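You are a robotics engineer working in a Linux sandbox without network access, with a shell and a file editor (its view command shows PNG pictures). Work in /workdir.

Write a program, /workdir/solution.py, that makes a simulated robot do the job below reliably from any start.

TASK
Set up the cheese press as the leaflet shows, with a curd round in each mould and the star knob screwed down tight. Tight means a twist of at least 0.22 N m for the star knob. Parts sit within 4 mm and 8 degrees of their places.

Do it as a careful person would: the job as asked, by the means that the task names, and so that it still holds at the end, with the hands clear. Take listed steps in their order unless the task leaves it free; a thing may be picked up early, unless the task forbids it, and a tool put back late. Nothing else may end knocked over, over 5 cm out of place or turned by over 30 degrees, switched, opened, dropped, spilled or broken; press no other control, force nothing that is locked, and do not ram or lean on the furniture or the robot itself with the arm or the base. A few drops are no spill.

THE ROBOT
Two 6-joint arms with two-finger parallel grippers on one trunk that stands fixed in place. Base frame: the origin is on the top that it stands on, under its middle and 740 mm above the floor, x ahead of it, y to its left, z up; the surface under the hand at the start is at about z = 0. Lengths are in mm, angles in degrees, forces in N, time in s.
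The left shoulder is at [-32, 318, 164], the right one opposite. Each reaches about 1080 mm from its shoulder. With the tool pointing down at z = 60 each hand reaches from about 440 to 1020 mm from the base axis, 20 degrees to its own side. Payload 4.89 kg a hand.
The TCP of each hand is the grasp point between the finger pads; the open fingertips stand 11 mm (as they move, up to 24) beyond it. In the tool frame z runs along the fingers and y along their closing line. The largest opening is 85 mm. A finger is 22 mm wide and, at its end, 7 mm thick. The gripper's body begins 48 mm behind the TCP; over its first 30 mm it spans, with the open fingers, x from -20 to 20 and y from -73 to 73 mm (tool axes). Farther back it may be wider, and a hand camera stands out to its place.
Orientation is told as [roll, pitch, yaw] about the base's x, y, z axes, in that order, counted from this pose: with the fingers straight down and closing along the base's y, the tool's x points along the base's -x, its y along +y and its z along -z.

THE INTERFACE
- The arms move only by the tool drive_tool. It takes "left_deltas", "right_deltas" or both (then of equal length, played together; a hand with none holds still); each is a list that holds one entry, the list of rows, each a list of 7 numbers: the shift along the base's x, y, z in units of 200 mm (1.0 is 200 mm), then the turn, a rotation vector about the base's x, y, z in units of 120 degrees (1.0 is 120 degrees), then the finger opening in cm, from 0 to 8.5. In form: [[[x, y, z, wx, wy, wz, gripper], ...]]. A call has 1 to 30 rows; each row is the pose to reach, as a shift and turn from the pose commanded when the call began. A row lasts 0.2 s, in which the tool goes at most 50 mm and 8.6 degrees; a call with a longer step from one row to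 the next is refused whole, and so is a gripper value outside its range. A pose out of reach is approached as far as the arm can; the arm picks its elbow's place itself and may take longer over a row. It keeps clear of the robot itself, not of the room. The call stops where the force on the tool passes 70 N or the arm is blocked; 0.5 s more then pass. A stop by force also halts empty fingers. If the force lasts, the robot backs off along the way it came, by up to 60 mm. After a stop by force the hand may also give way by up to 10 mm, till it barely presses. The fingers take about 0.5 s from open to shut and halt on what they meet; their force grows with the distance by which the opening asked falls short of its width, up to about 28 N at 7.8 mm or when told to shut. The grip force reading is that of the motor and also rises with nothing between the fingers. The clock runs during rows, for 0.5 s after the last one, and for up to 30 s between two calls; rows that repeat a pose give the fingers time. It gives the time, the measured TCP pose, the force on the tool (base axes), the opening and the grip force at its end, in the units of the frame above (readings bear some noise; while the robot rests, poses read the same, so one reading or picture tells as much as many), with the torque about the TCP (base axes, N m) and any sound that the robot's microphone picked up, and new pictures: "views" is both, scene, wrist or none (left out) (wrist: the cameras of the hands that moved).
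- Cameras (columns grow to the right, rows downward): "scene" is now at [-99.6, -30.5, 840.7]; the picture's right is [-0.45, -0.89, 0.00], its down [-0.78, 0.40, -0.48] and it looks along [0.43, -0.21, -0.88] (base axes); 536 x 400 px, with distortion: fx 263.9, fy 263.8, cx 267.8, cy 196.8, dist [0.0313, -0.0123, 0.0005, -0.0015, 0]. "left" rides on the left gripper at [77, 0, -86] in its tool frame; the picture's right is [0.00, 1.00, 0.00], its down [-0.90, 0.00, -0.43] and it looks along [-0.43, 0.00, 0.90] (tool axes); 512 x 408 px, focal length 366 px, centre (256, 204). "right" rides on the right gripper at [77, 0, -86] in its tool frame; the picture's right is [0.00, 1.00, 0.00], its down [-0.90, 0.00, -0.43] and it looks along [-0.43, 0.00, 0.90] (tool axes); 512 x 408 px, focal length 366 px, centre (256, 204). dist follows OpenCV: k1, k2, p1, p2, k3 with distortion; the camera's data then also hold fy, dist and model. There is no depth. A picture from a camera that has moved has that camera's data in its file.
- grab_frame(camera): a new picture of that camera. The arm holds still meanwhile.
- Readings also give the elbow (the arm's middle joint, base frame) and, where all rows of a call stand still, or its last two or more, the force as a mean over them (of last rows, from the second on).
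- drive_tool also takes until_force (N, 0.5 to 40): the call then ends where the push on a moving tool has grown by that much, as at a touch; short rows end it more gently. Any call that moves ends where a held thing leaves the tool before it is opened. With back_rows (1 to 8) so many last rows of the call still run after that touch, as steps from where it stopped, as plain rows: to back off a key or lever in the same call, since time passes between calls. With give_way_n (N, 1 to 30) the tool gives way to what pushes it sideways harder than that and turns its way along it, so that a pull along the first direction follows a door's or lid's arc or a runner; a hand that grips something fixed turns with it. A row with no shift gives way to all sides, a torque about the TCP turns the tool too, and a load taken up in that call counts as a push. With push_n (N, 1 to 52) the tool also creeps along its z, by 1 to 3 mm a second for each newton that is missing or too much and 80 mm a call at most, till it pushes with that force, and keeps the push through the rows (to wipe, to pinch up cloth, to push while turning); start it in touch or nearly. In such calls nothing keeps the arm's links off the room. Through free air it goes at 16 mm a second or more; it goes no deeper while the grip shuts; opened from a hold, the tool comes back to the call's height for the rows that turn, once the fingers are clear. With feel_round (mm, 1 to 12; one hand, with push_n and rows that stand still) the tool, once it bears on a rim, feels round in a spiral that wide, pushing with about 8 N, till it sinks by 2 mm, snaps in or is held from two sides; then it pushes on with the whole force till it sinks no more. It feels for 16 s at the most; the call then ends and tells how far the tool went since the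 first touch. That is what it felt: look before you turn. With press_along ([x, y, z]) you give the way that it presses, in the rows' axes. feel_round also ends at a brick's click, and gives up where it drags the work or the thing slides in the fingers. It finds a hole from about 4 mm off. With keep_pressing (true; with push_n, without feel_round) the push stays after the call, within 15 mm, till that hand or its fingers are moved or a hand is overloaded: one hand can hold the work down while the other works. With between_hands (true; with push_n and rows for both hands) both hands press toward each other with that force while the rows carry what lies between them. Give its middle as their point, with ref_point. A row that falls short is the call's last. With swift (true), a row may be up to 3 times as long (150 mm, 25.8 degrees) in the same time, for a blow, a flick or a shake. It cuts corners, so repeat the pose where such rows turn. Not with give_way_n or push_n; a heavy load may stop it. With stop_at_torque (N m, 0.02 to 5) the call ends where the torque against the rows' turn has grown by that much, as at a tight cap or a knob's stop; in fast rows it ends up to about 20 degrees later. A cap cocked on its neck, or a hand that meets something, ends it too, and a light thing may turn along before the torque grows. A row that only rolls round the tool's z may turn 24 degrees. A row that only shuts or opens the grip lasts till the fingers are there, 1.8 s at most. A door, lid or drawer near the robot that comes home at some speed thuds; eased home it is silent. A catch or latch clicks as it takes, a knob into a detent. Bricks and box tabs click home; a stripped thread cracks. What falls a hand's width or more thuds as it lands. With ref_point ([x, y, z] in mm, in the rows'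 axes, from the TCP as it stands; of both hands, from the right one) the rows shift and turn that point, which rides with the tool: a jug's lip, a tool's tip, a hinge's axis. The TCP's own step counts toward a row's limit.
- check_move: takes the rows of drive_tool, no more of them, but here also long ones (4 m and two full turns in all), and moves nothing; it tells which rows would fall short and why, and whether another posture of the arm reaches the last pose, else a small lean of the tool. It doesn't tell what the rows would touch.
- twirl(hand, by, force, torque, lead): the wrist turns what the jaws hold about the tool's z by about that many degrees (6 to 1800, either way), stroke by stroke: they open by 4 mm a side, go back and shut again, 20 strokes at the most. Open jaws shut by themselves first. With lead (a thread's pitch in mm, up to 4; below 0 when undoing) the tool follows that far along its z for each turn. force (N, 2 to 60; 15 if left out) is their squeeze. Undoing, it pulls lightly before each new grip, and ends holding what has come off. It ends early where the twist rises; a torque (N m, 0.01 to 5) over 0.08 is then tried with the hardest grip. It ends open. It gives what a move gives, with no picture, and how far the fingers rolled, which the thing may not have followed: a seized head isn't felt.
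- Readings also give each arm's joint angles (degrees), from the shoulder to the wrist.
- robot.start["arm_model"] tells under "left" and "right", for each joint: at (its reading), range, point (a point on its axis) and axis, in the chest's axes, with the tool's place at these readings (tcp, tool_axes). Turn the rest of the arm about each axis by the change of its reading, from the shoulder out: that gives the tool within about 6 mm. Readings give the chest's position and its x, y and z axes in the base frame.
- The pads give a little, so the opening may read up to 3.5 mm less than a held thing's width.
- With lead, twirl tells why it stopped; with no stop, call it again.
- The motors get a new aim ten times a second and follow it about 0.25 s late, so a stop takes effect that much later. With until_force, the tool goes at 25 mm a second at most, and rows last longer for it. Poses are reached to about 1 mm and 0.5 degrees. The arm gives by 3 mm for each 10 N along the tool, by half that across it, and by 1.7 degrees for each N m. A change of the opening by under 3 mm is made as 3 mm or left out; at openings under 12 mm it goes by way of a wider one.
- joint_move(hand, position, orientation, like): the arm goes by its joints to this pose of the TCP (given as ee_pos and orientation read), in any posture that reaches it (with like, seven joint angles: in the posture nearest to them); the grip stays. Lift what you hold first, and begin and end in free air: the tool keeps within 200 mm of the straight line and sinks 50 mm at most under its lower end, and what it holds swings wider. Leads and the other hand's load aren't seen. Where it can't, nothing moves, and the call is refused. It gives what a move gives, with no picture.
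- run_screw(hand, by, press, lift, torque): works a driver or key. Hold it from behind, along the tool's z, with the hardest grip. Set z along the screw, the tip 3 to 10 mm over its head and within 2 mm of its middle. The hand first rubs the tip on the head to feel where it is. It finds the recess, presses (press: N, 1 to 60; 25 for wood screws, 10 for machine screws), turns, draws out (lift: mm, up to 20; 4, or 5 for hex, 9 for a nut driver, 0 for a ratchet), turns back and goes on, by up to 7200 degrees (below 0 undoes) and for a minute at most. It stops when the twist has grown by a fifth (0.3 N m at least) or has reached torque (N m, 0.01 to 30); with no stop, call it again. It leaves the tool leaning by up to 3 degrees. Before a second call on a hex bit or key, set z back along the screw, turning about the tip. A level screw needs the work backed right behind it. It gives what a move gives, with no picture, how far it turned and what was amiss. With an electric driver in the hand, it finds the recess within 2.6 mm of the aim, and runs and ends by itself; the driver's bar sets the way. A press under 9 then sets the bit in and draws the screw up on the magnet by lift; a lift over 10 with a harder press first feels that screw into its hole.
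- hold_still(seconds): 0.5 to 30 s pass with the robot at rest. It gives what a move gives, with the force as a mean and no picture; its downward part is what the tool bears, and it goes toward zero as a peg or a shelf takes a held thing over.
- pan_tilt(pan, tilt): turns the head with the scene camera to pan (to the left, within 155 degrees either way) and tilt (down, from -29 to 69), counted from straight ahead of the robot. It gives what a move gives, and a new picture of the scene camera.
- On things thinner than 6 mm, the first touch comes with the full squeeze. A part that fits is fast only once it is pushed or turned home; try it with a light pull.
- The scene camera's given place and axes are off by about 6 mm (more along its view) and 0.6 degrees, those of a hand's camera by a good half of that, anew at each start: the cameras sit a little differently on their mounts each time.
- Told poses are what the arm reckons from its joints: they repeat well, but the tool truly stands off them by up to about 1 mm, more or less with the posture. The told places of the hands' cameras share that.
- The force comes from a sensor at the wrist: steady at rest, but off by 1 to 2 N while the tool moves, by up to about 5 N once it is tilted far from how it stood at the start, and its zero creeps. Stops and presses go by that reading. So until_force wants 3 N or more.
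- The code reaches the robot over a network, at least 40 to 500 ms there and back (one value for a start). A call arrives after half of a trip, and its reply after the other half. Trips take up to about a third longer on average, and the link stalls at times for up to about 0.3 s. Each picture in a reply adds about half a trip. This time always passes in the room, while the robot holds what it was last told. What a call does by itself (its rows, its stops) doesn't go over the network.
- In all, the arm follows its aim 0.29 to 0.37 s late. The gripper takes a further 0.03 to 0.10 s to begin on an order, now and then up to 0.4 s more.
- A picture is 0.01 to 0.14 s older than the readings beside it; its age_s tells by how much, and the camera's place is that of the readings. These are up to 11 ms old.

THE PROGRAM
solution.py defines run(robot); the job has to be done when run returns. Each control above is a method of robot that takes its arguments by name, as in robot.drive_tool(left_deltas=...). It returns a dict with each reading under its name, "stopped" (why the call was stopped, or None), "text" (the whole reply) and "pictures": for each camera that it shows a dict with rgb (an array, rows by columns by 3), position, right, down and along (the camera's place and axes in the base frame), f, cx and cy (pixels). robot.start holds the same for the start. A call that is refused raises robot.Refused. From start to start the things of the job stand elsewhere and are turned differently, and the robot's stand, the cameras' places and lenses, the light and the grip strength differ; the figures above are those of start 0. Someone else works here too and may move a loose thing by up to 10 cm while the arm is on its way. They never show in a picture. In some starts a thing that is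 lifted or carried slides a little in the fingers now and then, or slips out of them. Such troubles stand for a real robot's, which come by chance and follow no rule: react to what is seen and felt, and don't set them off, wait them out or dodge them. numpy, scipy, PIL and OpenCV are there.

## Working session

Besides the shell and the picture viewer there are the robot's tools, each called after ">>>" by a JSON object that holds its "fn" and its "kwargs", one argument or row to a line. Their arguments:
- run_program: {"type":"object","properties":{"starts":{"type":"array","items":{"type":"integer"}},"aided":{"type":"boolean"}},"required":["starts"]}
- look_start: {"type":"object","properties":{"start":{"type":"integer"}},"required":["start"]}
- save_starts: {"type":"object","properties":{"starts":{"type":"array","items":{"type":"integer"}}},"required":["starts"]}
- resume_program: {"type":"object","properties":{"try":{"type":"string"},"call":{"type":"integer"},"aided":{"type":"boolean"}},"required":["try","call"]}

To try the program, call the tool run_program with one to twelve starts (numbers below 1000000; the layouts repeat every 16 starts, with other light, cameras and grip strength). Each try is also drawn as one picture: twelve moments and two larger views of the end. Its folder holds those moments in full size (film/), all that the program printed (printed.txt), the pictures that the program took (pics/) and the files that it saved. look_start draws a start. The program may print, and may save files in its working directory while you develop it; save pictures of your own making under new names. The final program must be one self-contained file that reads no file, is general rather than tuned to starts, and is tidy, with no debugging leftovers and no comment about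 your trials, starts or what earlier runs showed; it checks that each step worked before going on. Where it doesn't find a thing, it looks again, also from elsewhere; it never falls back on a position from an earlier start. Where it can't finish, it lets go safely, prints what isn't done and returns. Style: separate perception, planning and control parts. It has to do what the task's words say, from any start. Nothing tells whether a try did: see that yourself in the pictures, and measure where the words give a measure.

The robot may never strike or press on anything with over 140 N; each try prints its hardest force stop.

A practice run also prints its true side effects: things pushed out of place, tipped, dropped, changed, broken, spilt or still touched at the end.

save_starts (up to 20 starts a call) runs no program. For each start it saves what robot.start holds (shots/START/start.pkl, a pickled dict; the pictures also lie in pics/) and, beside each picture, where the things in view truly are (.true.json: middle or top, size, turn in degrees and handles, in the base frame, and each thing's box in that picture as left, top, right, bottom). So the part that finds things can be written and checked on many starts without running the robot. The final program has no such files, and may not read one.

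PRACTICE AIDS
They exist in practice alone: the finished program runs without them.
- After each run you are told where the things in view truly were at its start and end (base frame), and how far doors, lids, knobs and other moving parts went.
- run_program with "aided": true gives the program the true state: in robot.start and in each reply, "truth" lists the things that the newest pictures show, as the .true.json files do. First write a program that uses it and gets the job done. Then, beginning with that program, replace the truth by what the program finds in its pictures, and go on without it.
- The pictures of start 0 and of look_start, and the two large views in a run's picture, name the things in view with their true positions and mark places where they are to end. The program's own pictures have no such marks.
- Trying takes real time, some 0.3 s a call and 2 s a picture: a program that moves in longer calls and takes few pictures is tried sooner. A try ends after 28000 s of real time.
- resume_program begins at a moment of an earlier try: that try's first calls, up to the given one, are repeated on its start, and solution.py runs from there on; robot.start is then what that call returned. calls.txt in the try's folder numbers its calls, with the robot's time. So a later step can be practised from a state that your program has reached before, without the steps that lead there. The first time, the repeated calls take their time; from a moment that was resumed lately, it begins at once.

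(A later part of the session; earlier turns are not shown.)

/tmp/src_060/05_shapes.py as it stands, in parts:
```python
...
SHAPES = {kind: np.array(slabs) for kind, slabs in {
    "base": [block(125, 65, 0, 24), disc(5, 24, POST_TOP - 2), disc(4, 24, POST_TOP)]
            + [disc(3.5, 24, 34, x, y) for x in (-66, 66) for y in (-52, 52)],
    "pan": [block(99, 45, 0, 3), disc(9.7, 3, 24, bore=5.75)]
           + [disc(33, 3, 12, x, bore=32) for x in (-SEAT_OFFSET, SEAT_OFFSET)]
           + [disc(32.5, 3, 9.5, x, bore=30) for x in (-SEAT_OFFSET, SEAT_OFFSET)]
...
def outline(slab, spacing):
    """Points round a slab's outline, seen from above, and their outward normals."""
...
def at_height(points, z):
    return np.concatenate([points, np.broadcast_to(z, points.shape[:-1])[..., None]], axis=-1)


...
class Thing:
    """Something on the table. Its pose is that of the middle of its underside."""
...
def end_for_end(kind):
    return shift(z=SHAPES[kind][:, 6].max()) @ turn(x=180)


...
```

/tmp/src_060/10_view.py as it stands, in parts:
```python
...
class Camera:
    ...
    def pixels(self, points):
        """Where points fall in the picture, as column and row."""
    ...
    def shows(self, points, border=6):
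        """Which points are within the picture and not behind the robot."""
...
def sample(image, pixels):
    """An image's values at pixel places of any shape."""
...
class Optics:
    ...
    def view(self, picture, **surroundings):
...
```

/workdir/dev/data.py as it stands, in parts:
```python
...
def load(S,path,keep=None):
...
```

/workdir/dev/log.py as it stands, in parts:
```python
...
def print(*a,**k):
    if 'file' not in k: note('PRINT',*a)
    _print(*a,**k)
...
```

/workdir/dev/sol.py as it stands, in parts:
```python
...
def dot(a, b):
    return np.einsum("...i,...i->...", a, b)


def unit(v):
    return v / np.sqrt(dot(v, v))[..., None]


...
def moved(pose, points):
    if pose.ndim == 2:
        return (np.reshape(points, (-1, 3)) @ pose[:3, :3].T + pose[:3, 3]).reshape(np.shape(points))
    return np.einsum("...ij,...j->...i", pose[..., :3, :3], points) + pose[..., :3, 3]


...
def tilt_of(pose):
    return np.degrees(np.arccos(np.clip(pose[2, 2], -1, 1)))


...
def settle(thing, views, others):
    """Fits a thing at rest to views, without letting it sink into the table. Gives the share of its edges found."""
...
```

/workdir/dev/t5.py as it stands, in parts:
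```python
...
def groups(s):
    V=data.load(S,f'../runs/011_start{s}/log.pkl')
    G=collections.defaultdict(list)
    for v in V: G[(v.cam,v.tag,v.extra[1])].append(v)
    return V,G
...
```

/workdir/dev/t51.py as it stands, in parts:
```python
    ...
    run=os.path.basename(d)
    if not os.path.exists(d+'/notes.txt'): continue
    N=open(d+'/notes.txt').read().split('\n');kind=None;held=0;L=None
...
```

View /workdir/view/a.png

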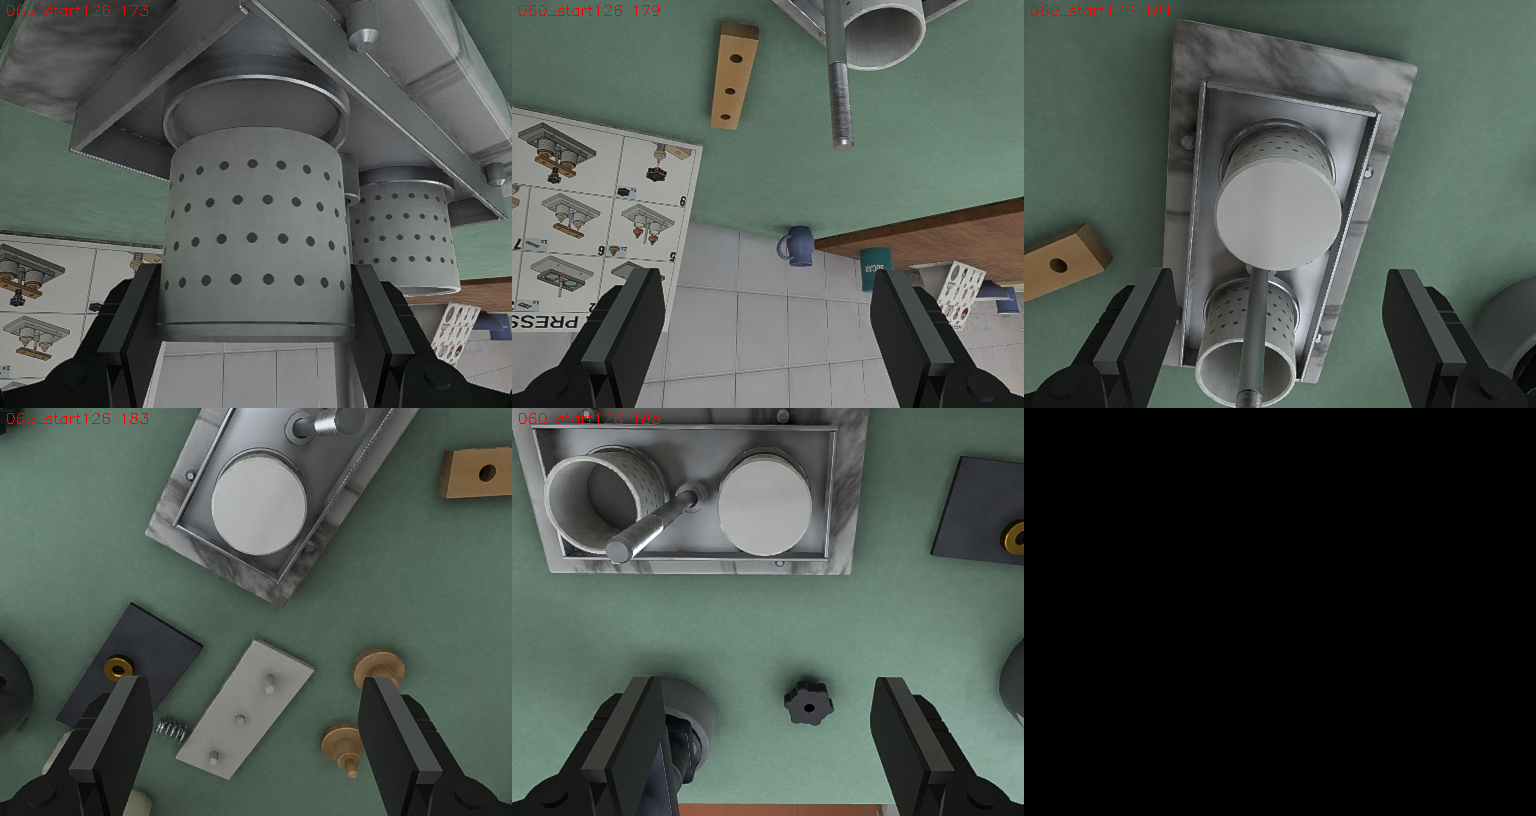

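```bash
cd /workdir/dev; export OMP_NUM_THREADS=1 OPENBLAS_NUM_THREADS=1; python3 v.py 060_start126:103,105,161,164,167,169; python3 build.py -o sol.py; grep -n "def end_for_end" -B2 -A8 src/*.py; sed -n 60,125p src/30_grasp.py; cat src/12_fit.py
```

```text
src/05_shapes.py-167-
src/05_shapes.py-168-
src/05_shapes.py:169:def end_for_end(kind):
src/05_shapes.py-170-    return shift(z=SHAPES[kind][:, 6].max()) @ turn(x=180)
src/05_shapes.py-171-
src/05_shapes.py-172-
src/05_shapes.py-173-def grounded(kind, axes):
src/05_shapes.py-174-    """The pose in which a thing with some axes touches the table, with its middle over the origin."""
src/05_shapes.py-175-    thing = Thing(kind, shift(*-axes[:3, 3]) @ axes)
src/05_shapes.py-176-    return shift(*-thing.middle[:2], -thing.points()[:, 2].min()) @ thing.pose
    lean = np.degrees(np.arctan2(level[0, 2], level[2, 2]))
    if abs(level[1, 2]) > 0.9:  # held by its ends
        return grounded(load.kind, level)
    if abs(lean) < MOST_LEAN + 3:
        return np.eye(4)
    left = 90.0 if abs(lean) > 82 and load.kind in LYING_TILT else abs(lean) - MOST_LEAN
    return grounded(load.kind, turn(y=np.sign(lean) * left - lean) @ level)


def come_to_rest(kind, pose):
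    """A thing as it stands once it has been let go on the table."""
    thing = Thing(kind, pose)
    return thing if is_lying(thing) else Thing(kind, standing(*pose[:2, 3], 0.0, yaw_of(pose)))


def yaws(step):
    return np.array([turn(z=yaw) for yaw in np.arange(0, 360, step)])


def twins(thing):
    """Turns of a thing's frame that leave it looking the same."""
    turns = yaws(SYMMETRY.get(thing.kind, 15))
    if is_tipped(thing) and thing.kind in REVERSIBLE:
        return np.vstack([turns, end_for_end(thing.kind) @ turns])
    return turns


def exits(end, load, clear_of=None):
    """Straight moves, with their costs, from a grasp into free air. They lie in the plane between the fingers.

    Off a thing that reaches up to a given height, the move is upright.
    """
    *ends, radius = load.capsule()
    lowest = moved(end, np.array(ends))[:, 2].min() - radius
    rise = max((clear_of or LOW_TRAVEL) + 12 - lowest, LOW_TRAVEL + 32 - end[2, 3])
    if clear_of:
        return [(rise * UP, 0.0)]
    closing = end[:3, 1]
    up = unit(UP - closing * closing[2])
    ahead = np.cross(closing, up)
    lean = np.round(np.degrees(np.arctan2(-end[:3, 2] @ ahead, -end[:3, 2] @ up)))
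    angles = {0.0, lean, *np.clip([lean - 35, lean + 35], -50, 50)}
    return [(rise / up[2] * (up + np.tan(np.radians(angle)) * ahead), 0.25 * abs(angle)) for angle in angles]


def pushes(thing):
    """Lengths and headings to push a thing along: first the short ones, and those that lead away from an arm's foot."""
    def cost(push):
        end = thing.middle + push[0] * turn(z=push[1])[:3, 0]
        return 1.2 * push[0] - min(250.0, *(np.linalg.norm((end - foot)[:2]) for foot in FOOT.values()))

    axis = thing.pose[:2, 2 if is_lying(thing) else 0]
    headings = np.arange(0, 360, 90 if SYMMETRY.get(thing.kind) == 180 else 30) + np.degrees(np.arctan2(*axis[::-1]))
    return sorted(lattice([35.0, 60.0, 90.0], headings), key=cost)


class Planner:
    """Finds which hand can take a thing where, and how."""

    def __init__(self, room):
        self.room = room
        self.failed = {hand: np.zeros((0, 6)) for hand in HANDS}

    @contextmanager
    def trying(self, hand, way):
        """Holds any trouble that comes up against a way, so that others are preferred afterwards."""
# =============================================================================
# PERCEPTION: fitting the things' edges to pictures
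# =============================================================================

def fixed_edges(slabs, spacing):
    """Points and tangents along the rims of slabs, without the stretches that lie in another slab."""
    points, tangents = [], []
    for slab in slabs:
        rims = [(*outline(slab, spacing), slab[6], -0.3), (*outline(slab, spacing), slab[5], 0.3)]
        if slab[7]:
            ring, outward = outline(disc(slab[7], 0, 0, *slab[:2]), spacing / 2)
            rims.append((ring, -outward, slab[6], -0.3))
        for ring, outward, z, inward in rims:
            bare = ~inside(at_height(ring + 0.4 * outward, z + inward), slabs)
            bare &= ~inside(at_height(ring - 0.4 * outward, z - inward), slabs)
            points.append(at_height(ring, z)[bare])
            tangents.append(at_height(outward[:, ::-1] * (-1, 1), 0.0)[bare])
    return np.vstack(points), np.vstack(tangents)


def inside(points, slabs):
    """Which points lie in the material of slabs; a bore goes through all slabs at its height."""
    bored = np.linalg.norm(points[:, None, :2] - slabs[:, :2], axis=-1) < slabs[:, 7]
    bored &= (points[:, 2:] > slabs[:, 5]) & (points[:, 2:] < slabs[:, 6])
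    return (slab_distance(points, slabs) < 0) & ~bored.any(axis=1)


def silhouettes(slabs, eye, spacing):
    """Points up both sides of the round slabs, as seen from an eye."""
    points = [np.zeros((0, 3))]
    for x, y, _, _, radius, bottom, top, _ in slabs[slabs[:, 4] > 0]:
        distance, bearing = np.hypot(eye[0] - x, eye[1] - y), np.arctan2(eye[1] - y, eye[0] - x)
        if distance > 1.3 * radius:
            for angle in bearing + np.array([-1, 1]) * np.arccos(radius / distance):
                points.append(lattice([x + radius * np.cos(angle)], [y + radius * np.sin(angle)],
                                      np.arange(bottom + 1.5, top - 1.4, spacing)))
    points = np.vstack(points)
    return points, np.tile(UP, (len(points), 1))


EDGES = {kind: fixed_edges(slabs, EDGE_SPACING[kind]) for kind, slabs in SHAPES.items() if kind != "leaflet"}


def visible_edges(view, thing, others=()):
    """The points and tangents, in the thing's own frame, of its edges that a view should show."""
    eye, slabs = view.pose[:3, 3], SHAPES[thing.kind]
    sides = silhouettes(slabs, moved(inverse(thing.pose), eye), EDGE_SPACING[thing.kind])
    points, tangents = (np.vstack(pair) for pair in zip(EDGES[thing.kind], sides))
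    placed = moved(thing.pose, points)
    seen = view.shows(placed) & ~hidden(eye, placed, thing.pose, slabs, -0.15)
    for other in others:
        if other is not thing:
            flat = thing.pose[2, 3] > other.pose[2, 3] + 1.5
            seen[seen] = ~hidden(eye, placed[seen] + 0.5 * UP, other.pose, SHAPES[other.kind], 0.0 if flat else 1.0)
    return points[seen], tangents[seen]


def image_normals(view, points, tangents):
    """The pixels of edge points, and the directions across the edges in the picture."""
    pixels = view.pixels(points)
    along = view.pixels(points + 0.1 * tangents) - pixels
    return pixels, unit(along[..., ::-1] * (1, -1) + 1e-9)


def edge_offsets(view, pixels, normals, reach):
    """How far along each normal the picture's nearest clear edge lies, and how much it can be trusted."""
    steps = np.arange(-reach - 1.5, reach + 1.6, 0.5)
    lines = pixels[:, None] + steps[:, None] * normals[:, None]
    sideways = normals[:, None, ::-1] * (1, -1)
    profiles = np.mean([sample(view.rgb, lines + aside * sideways) for aside in (-1.2, 0, 1.2)], axis=0)
    level = profiles.mean(axis=(1, 2))[:, None] + 25
    slopes = np.linalg.norm(profiles[:, 2:] - profiles[:, :-2], axis=-1) / level
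    before, here, after = slopes[:, :-2], slopes[:, 1:-1], slopes[:, 2:]
    places = steps[2:-2] + 0.25 * (before - after) / np.minimum(before - 2 * here + after, -1e-6)
    trust = np.where((here >= before) & (here > after), here ** 2 / (here ** 2 + 0.05 ** 2), 0.0)
    best = np.argmax(trust * np.sqrt(here) * np.exp(-2 * (places.clip(-99, 99) / reach) ** 2), axis=1)
    rows = np.arange(len(pixels))
    return places[rows, best].clip(-reach - 1, reach + 1), trust[rows, best]


def nudge(change):
    return shift(*change[:3]) @ turn(*change[3:])


def edge_equations(view, thing, edges, reach):
    """Weighted offsets of a thing's edges in a view, and how they answer to nudges of the thing and of the camera."""
    points, tangents = edges
    pixels, normals = image_normals(view, moved(thing.pose, points), tangents @ thing.pose[:3, :3].T)
    offsets, trust = edge_offsets(view, pixels, normals, reach)
    to_camera = inverse(view.pose) @ thing.pose
    local = moved(to_camera, points)
    pull = view.lens.focal / local[:, 2:] * np.column_stack([normals, -dot(normals, local[:, :2]) / local[:, 2]])
    own = pull @ to_camera[:3, :3]
    by_thing = np.hstack([own, np.radians(np.cross(points, own))])
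    by_camera = -np.hstack([pull, np.radians(np.cross(local, pull))])
    weights = trust / (1 + (offsets / (0.25 * reach + 0.1)) ** 2) * INDEPENDENT_EDGES / (len(points) + 40) / 0.5 ** 2
    root = np.sqrt(weights)[:, None]
    return offsets * root[:, 0], by_thing * root, by_camera * root, trust * (np.abs(offsets) < 1.3)


INDEPENDENT_EDGES = 40.0


def fit(things, spreads, views, others=(), reaches=(5, 3, 3, 2, 2, 2), mount_spread=None):
    """Moves things until their edges lie on those in the views, and with a mount spread the camera on its hand too.

    Spreads tell how far each of a pose's three shifts and three turns may be off.
    Gives, per thing, the share of its edges that was found.
    """
    stiffness = 1 / np.concatenate([*spreads, np.full(6, 1e-4) if mount_spread is None else mount_spread]) ** 2
    change, starts, mount = np.zeros(len(stiffness)), [thing.pose for thing in things], views[0].mount
    for count, reach in enumerate(reaches):
        if count % 3 == 0:
            edges = [[visible_edges(view, thing, others) for view in views] for thing in things]
        matrix, vector, found = np.diag(stiffness), -stiffness * change, [[np.zeros(0)] for _ in things]
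        for index, thing in enumerate(things):
            columns = np.r_[6 * index:6 * index + 6, len(change) - 6:len(change)]
            for view, seen in zip(views, edges[index]):
                if len(seen[0]) >= 8:
                    offsets, *slopes, hits = edge_equations(view, thing, seen, reach)
                    slopes = np.hstack(slopes)
                    matrix[np.ix_(columns, columns)] += slopes.T @ slopes
                    vector[columns] += slopes.T @ offsets
                    found[index].append(hits)
        change += np.linalg.solve(matrix, vector)
        for thing, start, own in zip(things, starts, change.reshape(-1, 6)):
            thing.pose = start @ nudge(own)
        if mount_spread is not None:
            for view in views:
                view.mount = mount @ nudge(change[-6:])
    return [np.concatenate(hits).sum() / (len(np.concatenate(hits)) + 8) for hits in found]
```

View /workdir/view/a.png

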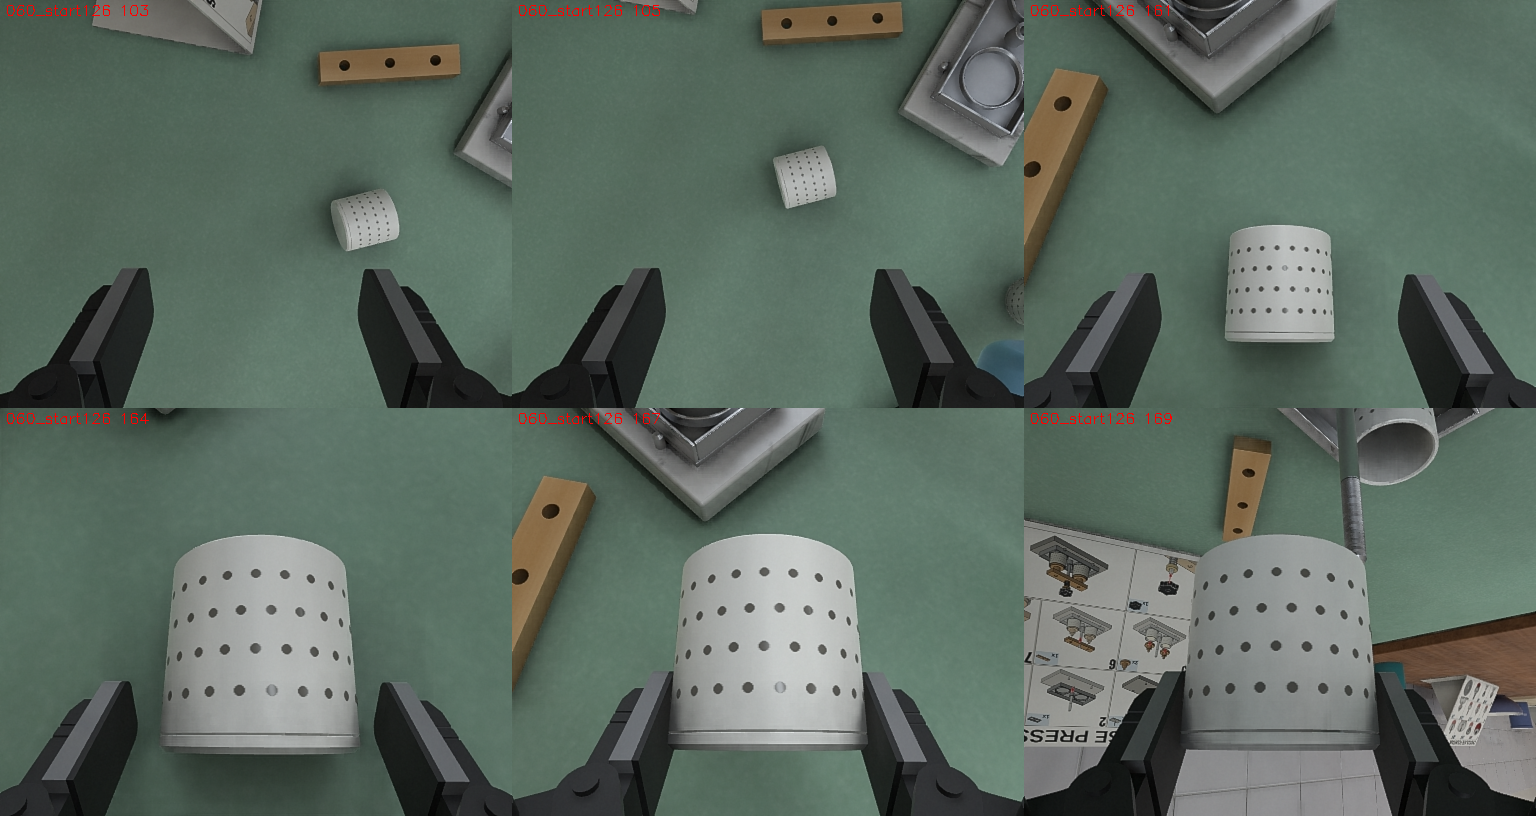

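```bash
cd /workdir/dev; export OMP_NUM_THREADS=1 OPENBLAS_NUM_THREADS=1; grep -H "hover mould" ../runs/0[3-6]*/notes.txt | awk '$NF>20' | sed 's#../runs/##; s#/notes.txt##' ; grep -n "def outline" -A14 src/05_shapes.py; grep -n "def sample" -A8 src/*.py; grep -n "def is_lying" -A4 src/*.py; grep -n "def is_tipped" -A4 src/*.py; sed -n 55,135p src/10_view.py; cat > t55.py <<'EOF'
import sol as S,numpy as np,data,sys,snap
from sol import *
S.note=lambda *a:None
np.set_printoptions(precision=2,suppress=True,linewidth=220)
def profile(pose,view,heights):
    ring,outward=outline(SHAPES['mould'][0],3.0)
    pts=moved(pose,np.array([at_height(ring,z) for z in heights]))
    facing=dot(unit(view.pose[:3,3]-pts[0]),at_height(outward,0.0)@pose[:3,:3].T)>0.4
    ok=facing&view.shows(pts[0])
    if ok.sum()<5: return None
    return np.median(sample(view.rgb,view.pixels(pts[:,ok])).mean(axis=-1),axis=1)
if __name__=='__main__':
  for a in sys.argv[1:]:
    run,n=a.split(':');n=int(n)
    V=data.load(S,f'/workdir/runs/{run}/log.pkl',lambda l:n<=l['n']<=n+3)
    things=[Thing(k,p) for k,p in V[-1].log['things']];m=[t for t in things if t.kind=='mould' and tilt_of(t.pose)>20]
    for v in V:
      for t in m:
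        t=Thing('mould',t.pose);settle(t,[v],[o for o in things if o.kind!='mould'])
        for pose in (t.pose,t.pose@end_for_end('mould')):
            p=profile(pose,v,np.arange(-1,8.1,0.5));print(a,v.log['n'],None if p is None else p.round().astype(int))
EOF
python3 t55.py 060_start126:161
```

```text
054_start141:121@335 hover mould 145.0 [195.1  42.7  61.1] 157.6
060_start126:161@353 hover mould 1.4 [335.5 176.3  30.3] 90.0
86:def outline(slab, spacing):
87-    """Points round a slab's outline, seen from above, and their outward normals."""
88-    x, y, half_x, half_y, radius = slab[:5]
89-    if radius:
90-        count = 4 * max(2, int(np.ceil(np.pi * radius / 2 / spacing)))
91-        angle = np.arange(count) * 2 * np.pi / count
92-        normals = np.stack([np.cos(angle), np.sin(angle)], axis=1)
93-        return radius * normals + (x, y), normals
94-    points, normals = [], []
95-    for normal, across, along in (((1, 0), half_x, half_y), ((0, 1), half_y, half_x),
96-                                  ((-1, 0), half_x, half_y), ((0, -1), half_y, half_x)):
97-        steps = np.linspace(-along, along, int(np.ceil(2 * along / spacing)) + 1)
98-        points.append(across * np.array(normal) + steps[:, None] * (-normal[1], normal[0]))
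99-        normals.append(np.tile(normal, (len(steps), 1)))
100-    return np.vstack(points) + (x, y), np.vstack(normals).astype(float)
src/10_view.py:103:def sample(image, pixels):
src/10_view.py-104-    """An image's values at pixel places of any shape."""
src/10_view.py-105-    count = pixels.size // 2
src/10_view.py-106-    rows = np.zeros((count // 1024 + 1, 1024, 2), np.float32)
src/10_view.py-107-    rows.reshape(-1, 2)[:count] = pixels.reshape(-1, 2).clip(-2, 4000)
src/10_view.py-108-    values = cv2.remap(image, rows, None, cv2.INTER_LINEAR, borderMode=cv2.BORDER_REPLICATE)
src/10_view.py-109-    return values.reshape(-1, *image.shape[2:])[:count].reshape(pixels.shape[:-1] + image.shape[2:])
src/10_view.py-110-
src/10_view.py-111-
src/05_shapes.py:161:def is_lying(thing):
src/05_shapes.py-162-    return tilt_of(thing.pose) > 45
src/05_shapes.py-163-
src/05_shapes.py-164-
src/05_shapes.py-165-def is_tipped(thing):
src/05_shapes.py:165:def is_tipped(thing):
src/05_shapes.py-166-    return thing.kind in LYING_TILT and tilt_of(thing.pose) > 20
src/05_shapes.py-167-
src/05_shapes.py-168-
src/05_shapes.py-169-def end_for_end(kind):
    return usual


class Camera:
    """A camera at one place, with what of the robot stands in its view."""

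    def __init__(self, pose, lens, tool=None, opening=WIDE_OPEN, capsules=()):
        self.told, self.lens, self.tool, self.opening = pose, lens, tool, opening
        self.capsules = [MAST_CAPSULES[0][:1], MAST_CAPSULES[1][:1], MAST_CAPSULES[2][:1]]
        for more in capsules:
            self.capsules = [np.concatenate(pair) for pair in zip(self.capsules, more)]
        self.mount = np.eye(4)

    @property
    def pose(self):
        return self.told @ self.mount

    def pixels(self, points):
        """Where points fall in the picture, as column and row."""
        to_camera = inverse(self.pose)
        local = to_camera[:3, :3] @ points.reshape(-1, 3).T + to_camera[:3, 3:]
        flat = local[:2] / np.maximum(local[2], 1e-3)
        if self.lens.bulge[0]:
            square = np.minimum(flat[0] ** 2 + flat[1] ** 2, 2.5)
            flat *= 1 + self.lens.bulge[0] * square + self.lens.bulge[1] * square ** 2
        return (self.lens.focal * flat + self.lens.centre[:, None] - 0.5).T.reshape(*points.shape[:-1], 2)

    def shows(self, points, border=6):
        """Which points are within the picture and not behind the robot."""
        pixels = self.pixels(points)
        seen = ((pixels > border) & (pixels < self.lens.size - 1 - border)).all(axis=-1)
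        eye, points = self.pose[:3, 3], points[seen]
        covered = behind_capsules(eye, points, self.capsules) | hidden(eye, points, np.eye(4), MAST_FOOT, 2.0)
        if self.tool is not None:
            covered |= hidden(eye, points, self.tool, hand_slabs(self.opening)[FINGER_SLABS], 1.5)
        seen[seen] = ~covered
        return seen


def camera_of(picture):
    """The told pose and the lens of the camera that took a picture."""
    pose, axes = shift(*picture["position"]), np.transpose([picture["right"], picture["down"], picture["along"]])
    pose[:3, :3] = Rotation.from_matrix(axes).as_matrix()
    lens = SimpleNamespace(focal=picture["f"], centre=np.array([picture["cx"], picture["cy"]]),
                           bulge=picture.get("dist", (0.0, 0.0)), size=np.array(picture["rgb"].shape[1::-1]))
    return pose, lens


def sample(image, pixels):
    """An image's values at pixel places of any shape."""
    count = pixels.size // 2
    rows = np.zeros((count // 1024 + 1, 1024, 2), np.float32)
    rows.reshape(-1, 2)[:count] = pixels.reshape(-1, 2).clip(-2, 4000)
    values = cv2.remap(image, rows, None, cv2.INTER_LINEAR, borderMode=cv2.BORDER_REPLICATE)
    return values.reshape(-1, *image.shape[2:])[:count].reshape(pixels.shape[:-1] + image.shape[2:])


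class View(Camera):
    """A picture, also as log colours counted from the table's, with its camera."""

    def __init__(self, rgb, colours, pose, lens, **surroundings):
        super().__init__(pose, lens, **surroundings)
        self.rgb, self.colours = rgb, colours

    @cached_property
    def ground(self):
        """A coarse grid over the picture, cast onto the table, and where the robot leaves it in sight."""
        columns, rows = (np.arange(2.0, size, 4) for size in self.lens.size)
        flat = (np.dstack(np.meshgrid(columns, rows)) - self.lens.centre) / self.lens.focal
        eye, rays = self.pose[:3, 3], at_height(flat, 1.0) @ self.pose[:3, :3].T
        points = eye - rays * eye[2] / np.minimum(rays[..., 2:], -0.1)
        return points, self.shows(points, 3)

    def bare(self, points):
        """Which points have the table's colour."""
        colours = sample(self.colours, self.pixels(points))
        return (np.linalg.norm(colours[..., :2], axis=-1) < 0.13) & (np.abs(colours[..., 2]) < 0.9)


class Optics:
    """What is known of one camera: its lens, its place on the hand and how the table looks to it."""
060_start126:161 161 [102 111 143 170 175 174 174 174 174 174 174 174 175 175 174 174 174 174 174]
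060_start126:161 161 [ 57  62  93 130 138 155 169 171 171 169 150 143 166 170 170 170 170 170 171]
060_start126:161 164 [100 100 131 167 167 166 167 167 167 167 167 167 168 167 167 167 167 167 168]
060_start126:161 164 [ 50  50  68  93  91 107 157 153 154 153 148 112 154 154 156 157 158 157 157]
```

```bash
cd /workdir/dev; cat src/16_stock.py; cat t55.py
```

```text
# =============================================================================
# PERCEPTION: taking stock of the table and keeping track of things
# =============================================================================

INVENTORY = {  # how many there are and the least score to believe in one; large things come first
    "leaflet": (1, 0.3), "base": (1, 0.35), "pan": (1, 0.3), "board": (1, 0.3), "slate": (1, 0.28), "bar": (1, 0.35),
    "mould": (2, 0.35), "follower": (2, 0.25), "curd": (2, 0.25), "knob": (1, 0.19), "washer": (1, 0.25),
    "spring": (1, 0.12)}
MOUNT_SPREAD = np.array([4.0, 4.0, 4.0, 0.5, 0.5, 0.5])
COARSE_TO_FINE = (12, 9, 7, 5, 4, 3, 2, 2, 2)
GOOD_SPRING_SHARE, GOOD_SHARE, SURE_SHARE = 0.38, 0.45, 0.7
CLUTTER_HEIGHT = 120.0
# Where edges lie side by side, as on a rim, a fit may hold on to the wrong one. So it is also begun with these shifts.
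ALL_ROUND = [shift(*2.8 * turn(z=bearing)[:3, 0]) for bearing in range(0, 360, 60)]


class TableMap:
    """A grid over the table that tells where the views show it bare and where they show something on it."""
    PITCH = 10.0

    def __init__(self, room, views):
        steps = np.arange(-1300.0, 1301.0, self.PITCH)
        self.cells = at_height(np.dstack(np.meshgrid(steps, steps)), 0.0)
        self.on_table = room.within_edges(self.cells).min(axis=-1) > 10
        self.views, self.shown = views, [self.where(view.shows) for view in views]
        self.bare = np.any([ndimage.binary_erosion(shown & self.where(view.bare), np.ones((3, 3)))
                            for view, shown in zip(views, self.shown)], axis=0)
        self.busy = np.any(self.shown, axis=0) & ~self.bare

    def where(self, test, among=None):
        result = (self.on_table if among is None else among).copy()
        result[result] = test(self.cells[result])
        return result

    def busy_region(self, spacing):
        busy = self.cells[self.busy][:, :2]
        if not len(busy):
            return busy
        cells = lattice(*(np.arange(low, high, spacing) for low, high in zip(busy.min(axis=0), busy.max(axis=0))))
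        return cells[np.isfinite(cKDTree(busy).query(cells, distance_upper_bound=0.8 * self.PITCH)[0])]

    def open_cells(self):
        """A coarse choice of the cells that lie well within bare stretches."""
        return self.cells[::3, ::3][ndimage.binary_erosion(self.bare, iterations=4)[::3, ::3]][:, :2]

    def clutter(self, things):
        """Heaps of points round whatever stands there that is none of the things. Wide ones are taken to be tall."""
        strange = np.zeros_like(self.busy)
        for view, shown in zip(self.views, self.shown):
            left, eye = shown & self.busy, view.pose[:3, 3]
            for thing in things:
                left &= ~self.where(lambda cells: hidden(eye, cells, thing.pose, SHAPES[thing.kind], 12.0), left)
            strange |= left
        labels, count = ndimage.label(ndimage.binary_opening(strange, np.ones((4, 4))))
        heaps = []
        for label in range(1, count + 1):
            patch = self.cells[labels == label][:, :2]
            height = np.clip(1.3 * np.ptp(patch, axis=0).max(), CLUTTER_HEIGHT, LEAFLET_RIDGE[2])
            heaps.append(np.vstack([at_height(patch, z) for z in np.linspace(15, height, 7)]))
        return heaps


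def may_prop(thing):
    """Whether a thing has level tops that another may come to rest on."""
    return thing.kind != "leaflet" and not is_lying(thing)


def resting_spread(thing, others):
    """How far a thing at rest may be from its pose. Across the edge of another thing it may lean."""
    tilt = tilt_of(thing.pose)
    step = min(15.0, tilt / 2, abs(tilt - LYING_TILT.get(thing.kind, 0.0)) / 2)
    for other in others if thing.kind in STEPS else ():
        if other is not thing and may_prop(other):
            foot = SHAPES[other.kind][0]
            gaps = plan_distance(moved(inverse(other.pose), thing.points()), foot)
            if gaps.min() < (1 if other.kind in SUPPORTS else -1) and gaps.max() > 0:
                step = max(step, 6.0, min(other.pose[2, 3] + foot[6], 24.0))
    rise, lean = max(0.4, step / 3), max(0.05, step)
    if is_lying(thing):
        return np.array([rise, 4.0, 4.0, max(6.0, lean), lean, 0.01])
    return np.array([4.0, 4.0, rise, lean, lean, 4.0 * (thing.kind in SYMMETRY) + 0.01])


def in_line_with(thing, pose, eye):
    """A thing with the axes and height of another pose, where it seems to be at the same place from an eye."""
    middle, sight = Thing(thing.kind, pose).middle, eye - thing.middle
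    return Thing(thing.kind, shift(*(thing.middle - middle + sight / sight[2] * (middle - thing.middle)[2])) @ pose)


def tumbled(thing, eye):
    """A round thing with its axis in all directions."""
    return [in_line_with(thing, grounded(thing.kind, turn(z=yaw) @ turn(y=tilt)), eye)
            for tilt in range(30, 91 if thing.kind in REVERSIBLE else 181, 30)
            for yaw in np.linspace(0, 360, max(1, round(12 * np.sin(np.radians(tilt)))), endpoint=False)]


def propped_up(thing, others, eye):
    """A thing as it would lie on the low things under it or near by."""
    pose, points = standing(*thing.pose[:2, 3], 0.0, yaw_of(thing.pose)), SKINS[thing.kind]
    sole = points[points[:, 2] < 1.5] * (1, 1, 0)
    heights = np.zeros(len(sole))
    for other in others:
        for slab in SHAPES[other.kind] if may_prop(other) else ():
            top = other.pose[2, 3] + slab[6]
            if top < 60:
                under = plan_distance(moved(inverse(other.pose) @ pose, sole), slab) < 3
                heights[under] = np.maximum(heights[under], top)
    slope_x, slope_y, z = linprog(UP, -(sole + UP), -heights, bounds=(None, None)).x
    return in_line_with(thing, pose @ shift(z=z) @ turn(*np.degrees(np.arctan([slope_y, -slope_x]))), eye)


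def steady(thing, things):
    """Sets a thing that is all but flat on what it stands on exactly onto that."""
    propped = propped_up(thing, [other for other in things if other is not thing], thing.middle + UP)
    if tilt_of(propped.pose) < 1 and np.abs(propped.points() - thing.points()).max() < 3.5:
        thing.pose = propped.pose


def wire_image(view, place):
    """An image that is near one where thin bright lines lie side by side, as a spring's wires do at a place."""
    size = 2 * round(3 * view.lens.focal / np.linalg.norm(view.pose[:3, 3] - place)) + 1
    kernel = cv2.getStructuringElement(cv2.MORPH_ELLIPSE, (size, size))
    lines = cv2.morphologyEx(view.colours[..., 0] + view.colours[..., 2], cv2.MORPH_TOPHAT, kernel) ** 2
    return cv2.morphologyEx(lines / (lines + 0.25 ** 2), cv2.MORPH_CLOSE, kernel)


def wire_patch(spring, views, others, height):
    """Points round a spring at a height above the ground that the views show, and which of them show wires."""
    points = top_face(np.array(disc(45, 0, height)), 1.0) + on_ground(spring.middle[None, :2], others)
    seen = np.array([view.shows(points) for view in views])
    wires = [sample(wire_image(view, spring.middle), view.pixels(points)) for view in views]
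    return points[seen.any(axis=0)], ((wires * seen).sum(axis=0) > 0.65 * seen.sum(axis=0))[seen.any(axis=0)]


def centre_on_wires(spring, views, others):
    """Moves a lying spring onto the patch of wires near it, as its many edges are no safe guide."""
    rest = ATTITUDES["spring"][1].rest
    views = [view for view in views if unit(view.pose[:3, 3] - spring.middle)[2] > 0.55]
    if not views:
        return
    points, wires = wire_patch(spring, views, others, rest[2, 3])
    for _ in range(4):
        patch = points[wires & (np.linalg.norm(points - spring.middle, axis=1) < 20), :2]
        if len(patch) > 180:
            x, y = np.linalg.eigh(np.cov(patch.T))[1][:, 1]
            spring.pose = standing(*on_ground(patch.mean(axis=0)[None], others)[0], np.degrees(np.arctan2(y, x))) @ rest


def wire_share(spring, view, others):
    """How well a spring's outline and the patch of wires in a view cover each other."""
    points, wires = wire_patch(spring, [view], others, 0.0)
    covered = hidden(view.pose[:3, 3], points, spring.pose, SHAPES["spring"], -0.7)
    return (covered & wires).sum() / ((covered | wires).sum() + 1)


def settle(thing, views, others):
    """Fits a thing at rest to views, without letting it sink into the table. Gives the share of its edges found."""
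    spread = resting_spread(thing, others)
    share = fit([thing], [spread], views, others, COARSE_TO_FINE)[0]
    if spread[2] > 1:
        thing.pose = shift(z=max(0.0, -thing.points()[:, 2].min())) @ thing.pose
        share = fit([thing], [np.minimum(spread, (4, 4, 0.6, 2, 2, 4))], views, others, COARSE_TO_FINE[3:])[0]
    if thing.kind == "spring":
        if is_lying(thing):
            centre_on_wires(thing, views, others)
        share = (share + max(wire_share(thing, view, others) for view in views)) / 2
    return share


def calibrate(views, things):
    """Fits the things and one camera's place on its hand together. Gives that place."""
    sharp = [thing for thing in things if thing.kind not in ("leaflet", "spring") and not is_lying(thing)]
    if sharp:
        fit(sharp, [resting_spread(thing, things) for thing in sharp], views, things, COARSE_TO_FINE, MOUNT_SPREAD)
    return views[0].mount


def take_stock(room, views, overviews=()):
    """Adds to the room the things that it lacks and that the views show."""
    table = TableMap(room, views)
    for kind, (count, least) in INVENTORY.items():
        if len(room.all(kind)) < count:
            chosen = [*views, *(overviews if kind == "leaflet" else ())]
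            found = search(kind, chosen, table.busy_region(spacing_for(kind)), room.things, count)
            found = [(score * room.trust(thing), thing) for score, thing in found]
            for score, thing in sorted(found, key=lambda pair: -pair[0]):
                gaps = [np.linalg.norm(thing.middle - other.middle) for other in room.all(kind)]
                if score > least and len(gaps) < count and min(gaps, default=np.inf) > elbow_room(kind):
                    room.add(aligned(thing, chosen) if kind == "leaflet" else thing)
    return table


def square_round(thing, half):
    return lattice(*[np.arange(-half, half + 0.1, spacing_for(thing.kind))] * 2) + thing.middle[:2]


def locate(thing, views, things, reach=130.0):
    """Fits a thing to the views, at its last place or else at likely ones near it. Tells whether it was found."""
    others = [other for other in things if other is not thing]

    def fitted(guess, bonus=0.0):
        share = settle(guess, views, others)
        return share + bonus, share, guess

    def best():
        return max(results, key=lambda result: result[0])

    results, eye = [fitted(Thing(thing.kind, thing.pose))], np.mean([view.pose[:3, 3] for view in views], axis=0)
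    if best()[1] < SURE_SHARE or is_lying(thing):
        found = search(thing.kind, views, square_round(thing, reach), others)[:4]
        results += [fitted(guess, score / 2) for score, guess in found if score > 0.8 * INVENTORY[thing.kind][1]]
    merit, share, guess = best()
    if share < SURE_SHARE and thing.kind in LYING_TILT and thing.kind != "spring":
        tries = sorted(map(fitted, tumbled(guess, eye)), key=lambda result: -result[0])
        tries = [fitted(tried, merit - share - 0.08) for _, _, tried in tries[:4]]
        results += [result for result in tries if result[1] > SURE_SHARE - 0.1]
    for _ in range(2):
        merit, share, guess = best()
        if thing.kind in STEPS and not is_lying(guess):
            propped = propped_up(guess, others, eye)
            flat = max(tilt_of(propped.pose), tilt_of(guess.pose)) < 3
            if np.abs(propped.points() - guess.points()).max() > 2 and (flat or share < SURE_SHARE + 0.08):
                results.append(fitted(propped, merit - share + (0.05 if flat else -0.03)))
    merit, share, guess = best()
    if share < SURE_SHARE + 0.12 and thing.kind != "spring":
        results += [fitted(Thing(thing.kind, start @ guess.pose), merit - share - 0.04) for start in ALL_ROUND]
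    _, share, guess = best()
    note("locate", thing.kind, [np.round(result[:2], 2).tolist() for result in results])
    if share < (GOOD_SPRING_SHARE if thing.kind == "spring" else GOOD_SHARE):
        return False
    thing.pose = nearest_twin(guess, thing.pose)
    return True


def is_still_there(thing, view, things):
    """Whether a close view shows a thing at its pose."""
    probe, others = Thing(thing.kind, thing.pose), [other for other in things if other is not thing]
    share = fit([probe], [resting_spread(probe, others)], [view], others, (8, 6, 4, 3, 3, 3))[0]
    if thing.kind == "spring" and is_lying(thing):
        centre_on_wires(probe, [view], others)
    note("down", round(share, 2), (probe.middle - thing.middle))
    aside = np.cross(probe.middle - thing.middle, unit(view.pose[:3, 3] - thing.middle))
    return share > 0.35 and np.linalg.norm(aside) < 5


def colour_share(thing, view, others):
    """How much of a thing's top has the right colour in a view."""
    points = moved(thing.pose, np.vstack([top_face(slab, 2.0, 2.0) for slab in SHAPES[thing.kind]]) + 0.3 * UP)
    seen = view.shows(points)
    for other in [thing, *others]:
        seen &= ~hidden(view.pose[:3, 3], points, other.pose, SHAPES[other.kind])
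    return colour_likeness(sample(view.colours, view.pixels(points[seen])), thing.kind).sum() / (seen.sum() + 10)


def fit_upright(kind, poses, spread, views, others, reaches):
    """The best fit of a thing, as a share of edges and the thing, from some poses and from all round them."""
    things = [Thing(kind, start @ pose) for start in [np.eye(4), *ALL_ROUND] for pose in poses]
    shares = np.array([fit([thing], [spread], views, others, reaches)[0] for thing in things])
    best = np.argmax(shares + 0.05 * (np.arange(len(things)) < len(poses)))
    return shares[best], things[best]


def seated_part(kind, seat, views, things):
    """The part that the views show on a seat, or None. Within a mould, edges are unsure and the colour decides."""
    poses = [seat @ turn(z=yaw) for yaw in (range(0, 60, 10) if kind == "knob" else (0,))]
    share, part = fit_upright(kind, poses, upright_spread(kind, 2.0, 0.7, 0.5), views, things, COARSE_TO_FINE[2:])
    note("placed", len(views), round(share, 2), (part.pose - seat)[:3, 3], turn_between(seat, part.pose), [round(float(colour_share(part, view, things)), 2) for view in views])
    if kind in ("curd", "follower"):
        present = share > 0.35 and max(colour_share(part, view, things) for view in views) > 0.5
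    else:
        present = share > 0.6
    if not present or np.linalg.norm((part.pose - seat)[:3, 3]) > 6:
        return None
    return Thing(kind, standing(*part.pose[:2, 3], seat[2, 3], yaw_of(part.pose)))


def nearest_twin(thing, pose):
    """Of the poses in which a thing looks the same, the one nearest to a given pose. If it lies, its y is level."""
    own = thing.pose
    if thing.kind in REVERSIBLE and own[:3, 2] @ (UP + 0.2 * pose[:3, 2]) < 0:
        own = own @ end_for_end(thing.kind)
    if is_lying(Thing(thing.kind, own)):
        return own @ turn(z=np.degrees(np.arctan2(-own[2, 1], -own[2, 0])))
    yaw = yaw_of(inverse(own) @ pose)
    return own @ turn(z=yaw - (wrapped(yaw, SYMMETRY[thing.kind]) if thing.kind in SYMMETRY else 0))


def upright_spread(kind, aside, along, lean):
    """How far a thing may be off: across its axis, along it, and in its lean and its turn."""
    return np.array([aside, aside, along, lean, lean, 2.0 * (kind in SYMMETRY) + 0.01])


def place_in_hand(load, view):
    """Fits a held thing to its hand's view. Gives the share of its edges found, and its pose in tool axes.

    It is taken to have slid only where that fits clearly better.
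    """
    squashed = view.tool @ np.diag([1, (view.opening + 0.5) / 48 if load.kind == "curd" else 1, 1, 1])

    firm, loose = upright_spread(load.kind, 2.0, 0.1, 0.1), upright_spread(load.kind, 2.0, 2.5, 3.0)
    loose[3:5] *= 0.1 + 0.9 * np.abs(load.pose[1, :2])  # it can only swing about the closing line

    def fitted(guess, spread, handicap, reaches=COARSE_TO_FINE):
        thing = Thing(load.kind, squashed @ guess)
        return fit([thing], [spread], [view], (), reaches)[0] - handicap, inverse(squashed) @ thing.pose

    wary = 0.1 * (load.kind == "spring")  # one coil looks like the next
    results = [fitted(load.pose, spread, handicap, reaches) for reaches in (COARSE_TO_FINE[3:], COARSE_TO_FINE)
               for spread, handicap in ((firm, 0.0), (loose, 0.1 + wary))]
    shifts = lattice([0, -3, 3], [0, -2, 2], [0, 3, 6])[1:]
    results += [fitted(shift(x, y) @ load.pose @ shift(z=-sunk), 0.6 * loose, 0.06 + 1.5 * wary, COARSE_TO_FINE[3:])
                for x, y, sunk in (shifts if max(share for share, _ in results) < 0.65 else shifts[:2])]
    pinch = shift(z=finger_reach(view.opening) - 6)
    for enough, handicap, slides in ((0.55, 0.15, lattice([0, 5, 10], [0, -8, 8, -18, 18])[1:]),
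                                     (0.35, 0.25, lattice([0, 4], np.r_[-83:-25:7, 27:85:7]))):
        if max(share for share, _ in results) < enough:
            results += [fitted(pinch @ turn(y=swing) @ inverse(pinch) @ load.pose @ shift(z=-sunk), loose, handicap)
                        for sunk, swing in slides]
    share, pose = max(results, key=lambda result: result[0])
    note("held", [round(float(r[0]), 2) for r in results[:4]], len(results), round(share, 2), (pose - load.pose)[:3, 3], turn_between(load.pose, pose), view.opening)
    return share, pose
import sol as S,numpy as np,data,sys,snap
from sol import *
S.note=lambda *a:None
np.set_printoptions(precision=2,suppress=True,linewidth=220)
def profile(pose,view,heights):
    ring,outward=outline(SHAPES['mould'][0],3.0)
    pts=moved(pose,np.array([at_height(ring,z) for z in heights]))
    facing=dot(unit(view.pose[:3,3]-pts[0]),at_height(outward,0.0)@pose[:3,:3].T)>0.4
    ok=facing&view.shows(pts[0])
    if ok.sum()<5: return None
    return np.median(sample(view.rgb,view.pixels(pts[:,ok])).mean(axis=-1),axis=1)
if __name__=='__main__':
  for a in sys.argv[1:]:
    run,n=a.split(':');n=int(n)
    V=data.load(S,f'/workdir/runs/{run}/log.pkl',lambda l:n<=l['n']<=n+3)
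    things=[Thing(k,p) for k,p in V[-1].log['things']];m=[t for t in things if t.kind=='mould' and tilt_of(t.pose)>20]
    for v in V:
      for t in m:
        t=Thing('mould',t.pose);settle(t,[v],[o for o in things if o.kind!='mould'])
        for pose in (t.pose,t.pose@end_for_end('mould')):
            p=profile(pose,v,np.arange(-1,8.1,0.5));print(a,v.log['n'],None if p is None else p.round().astype(int))
```

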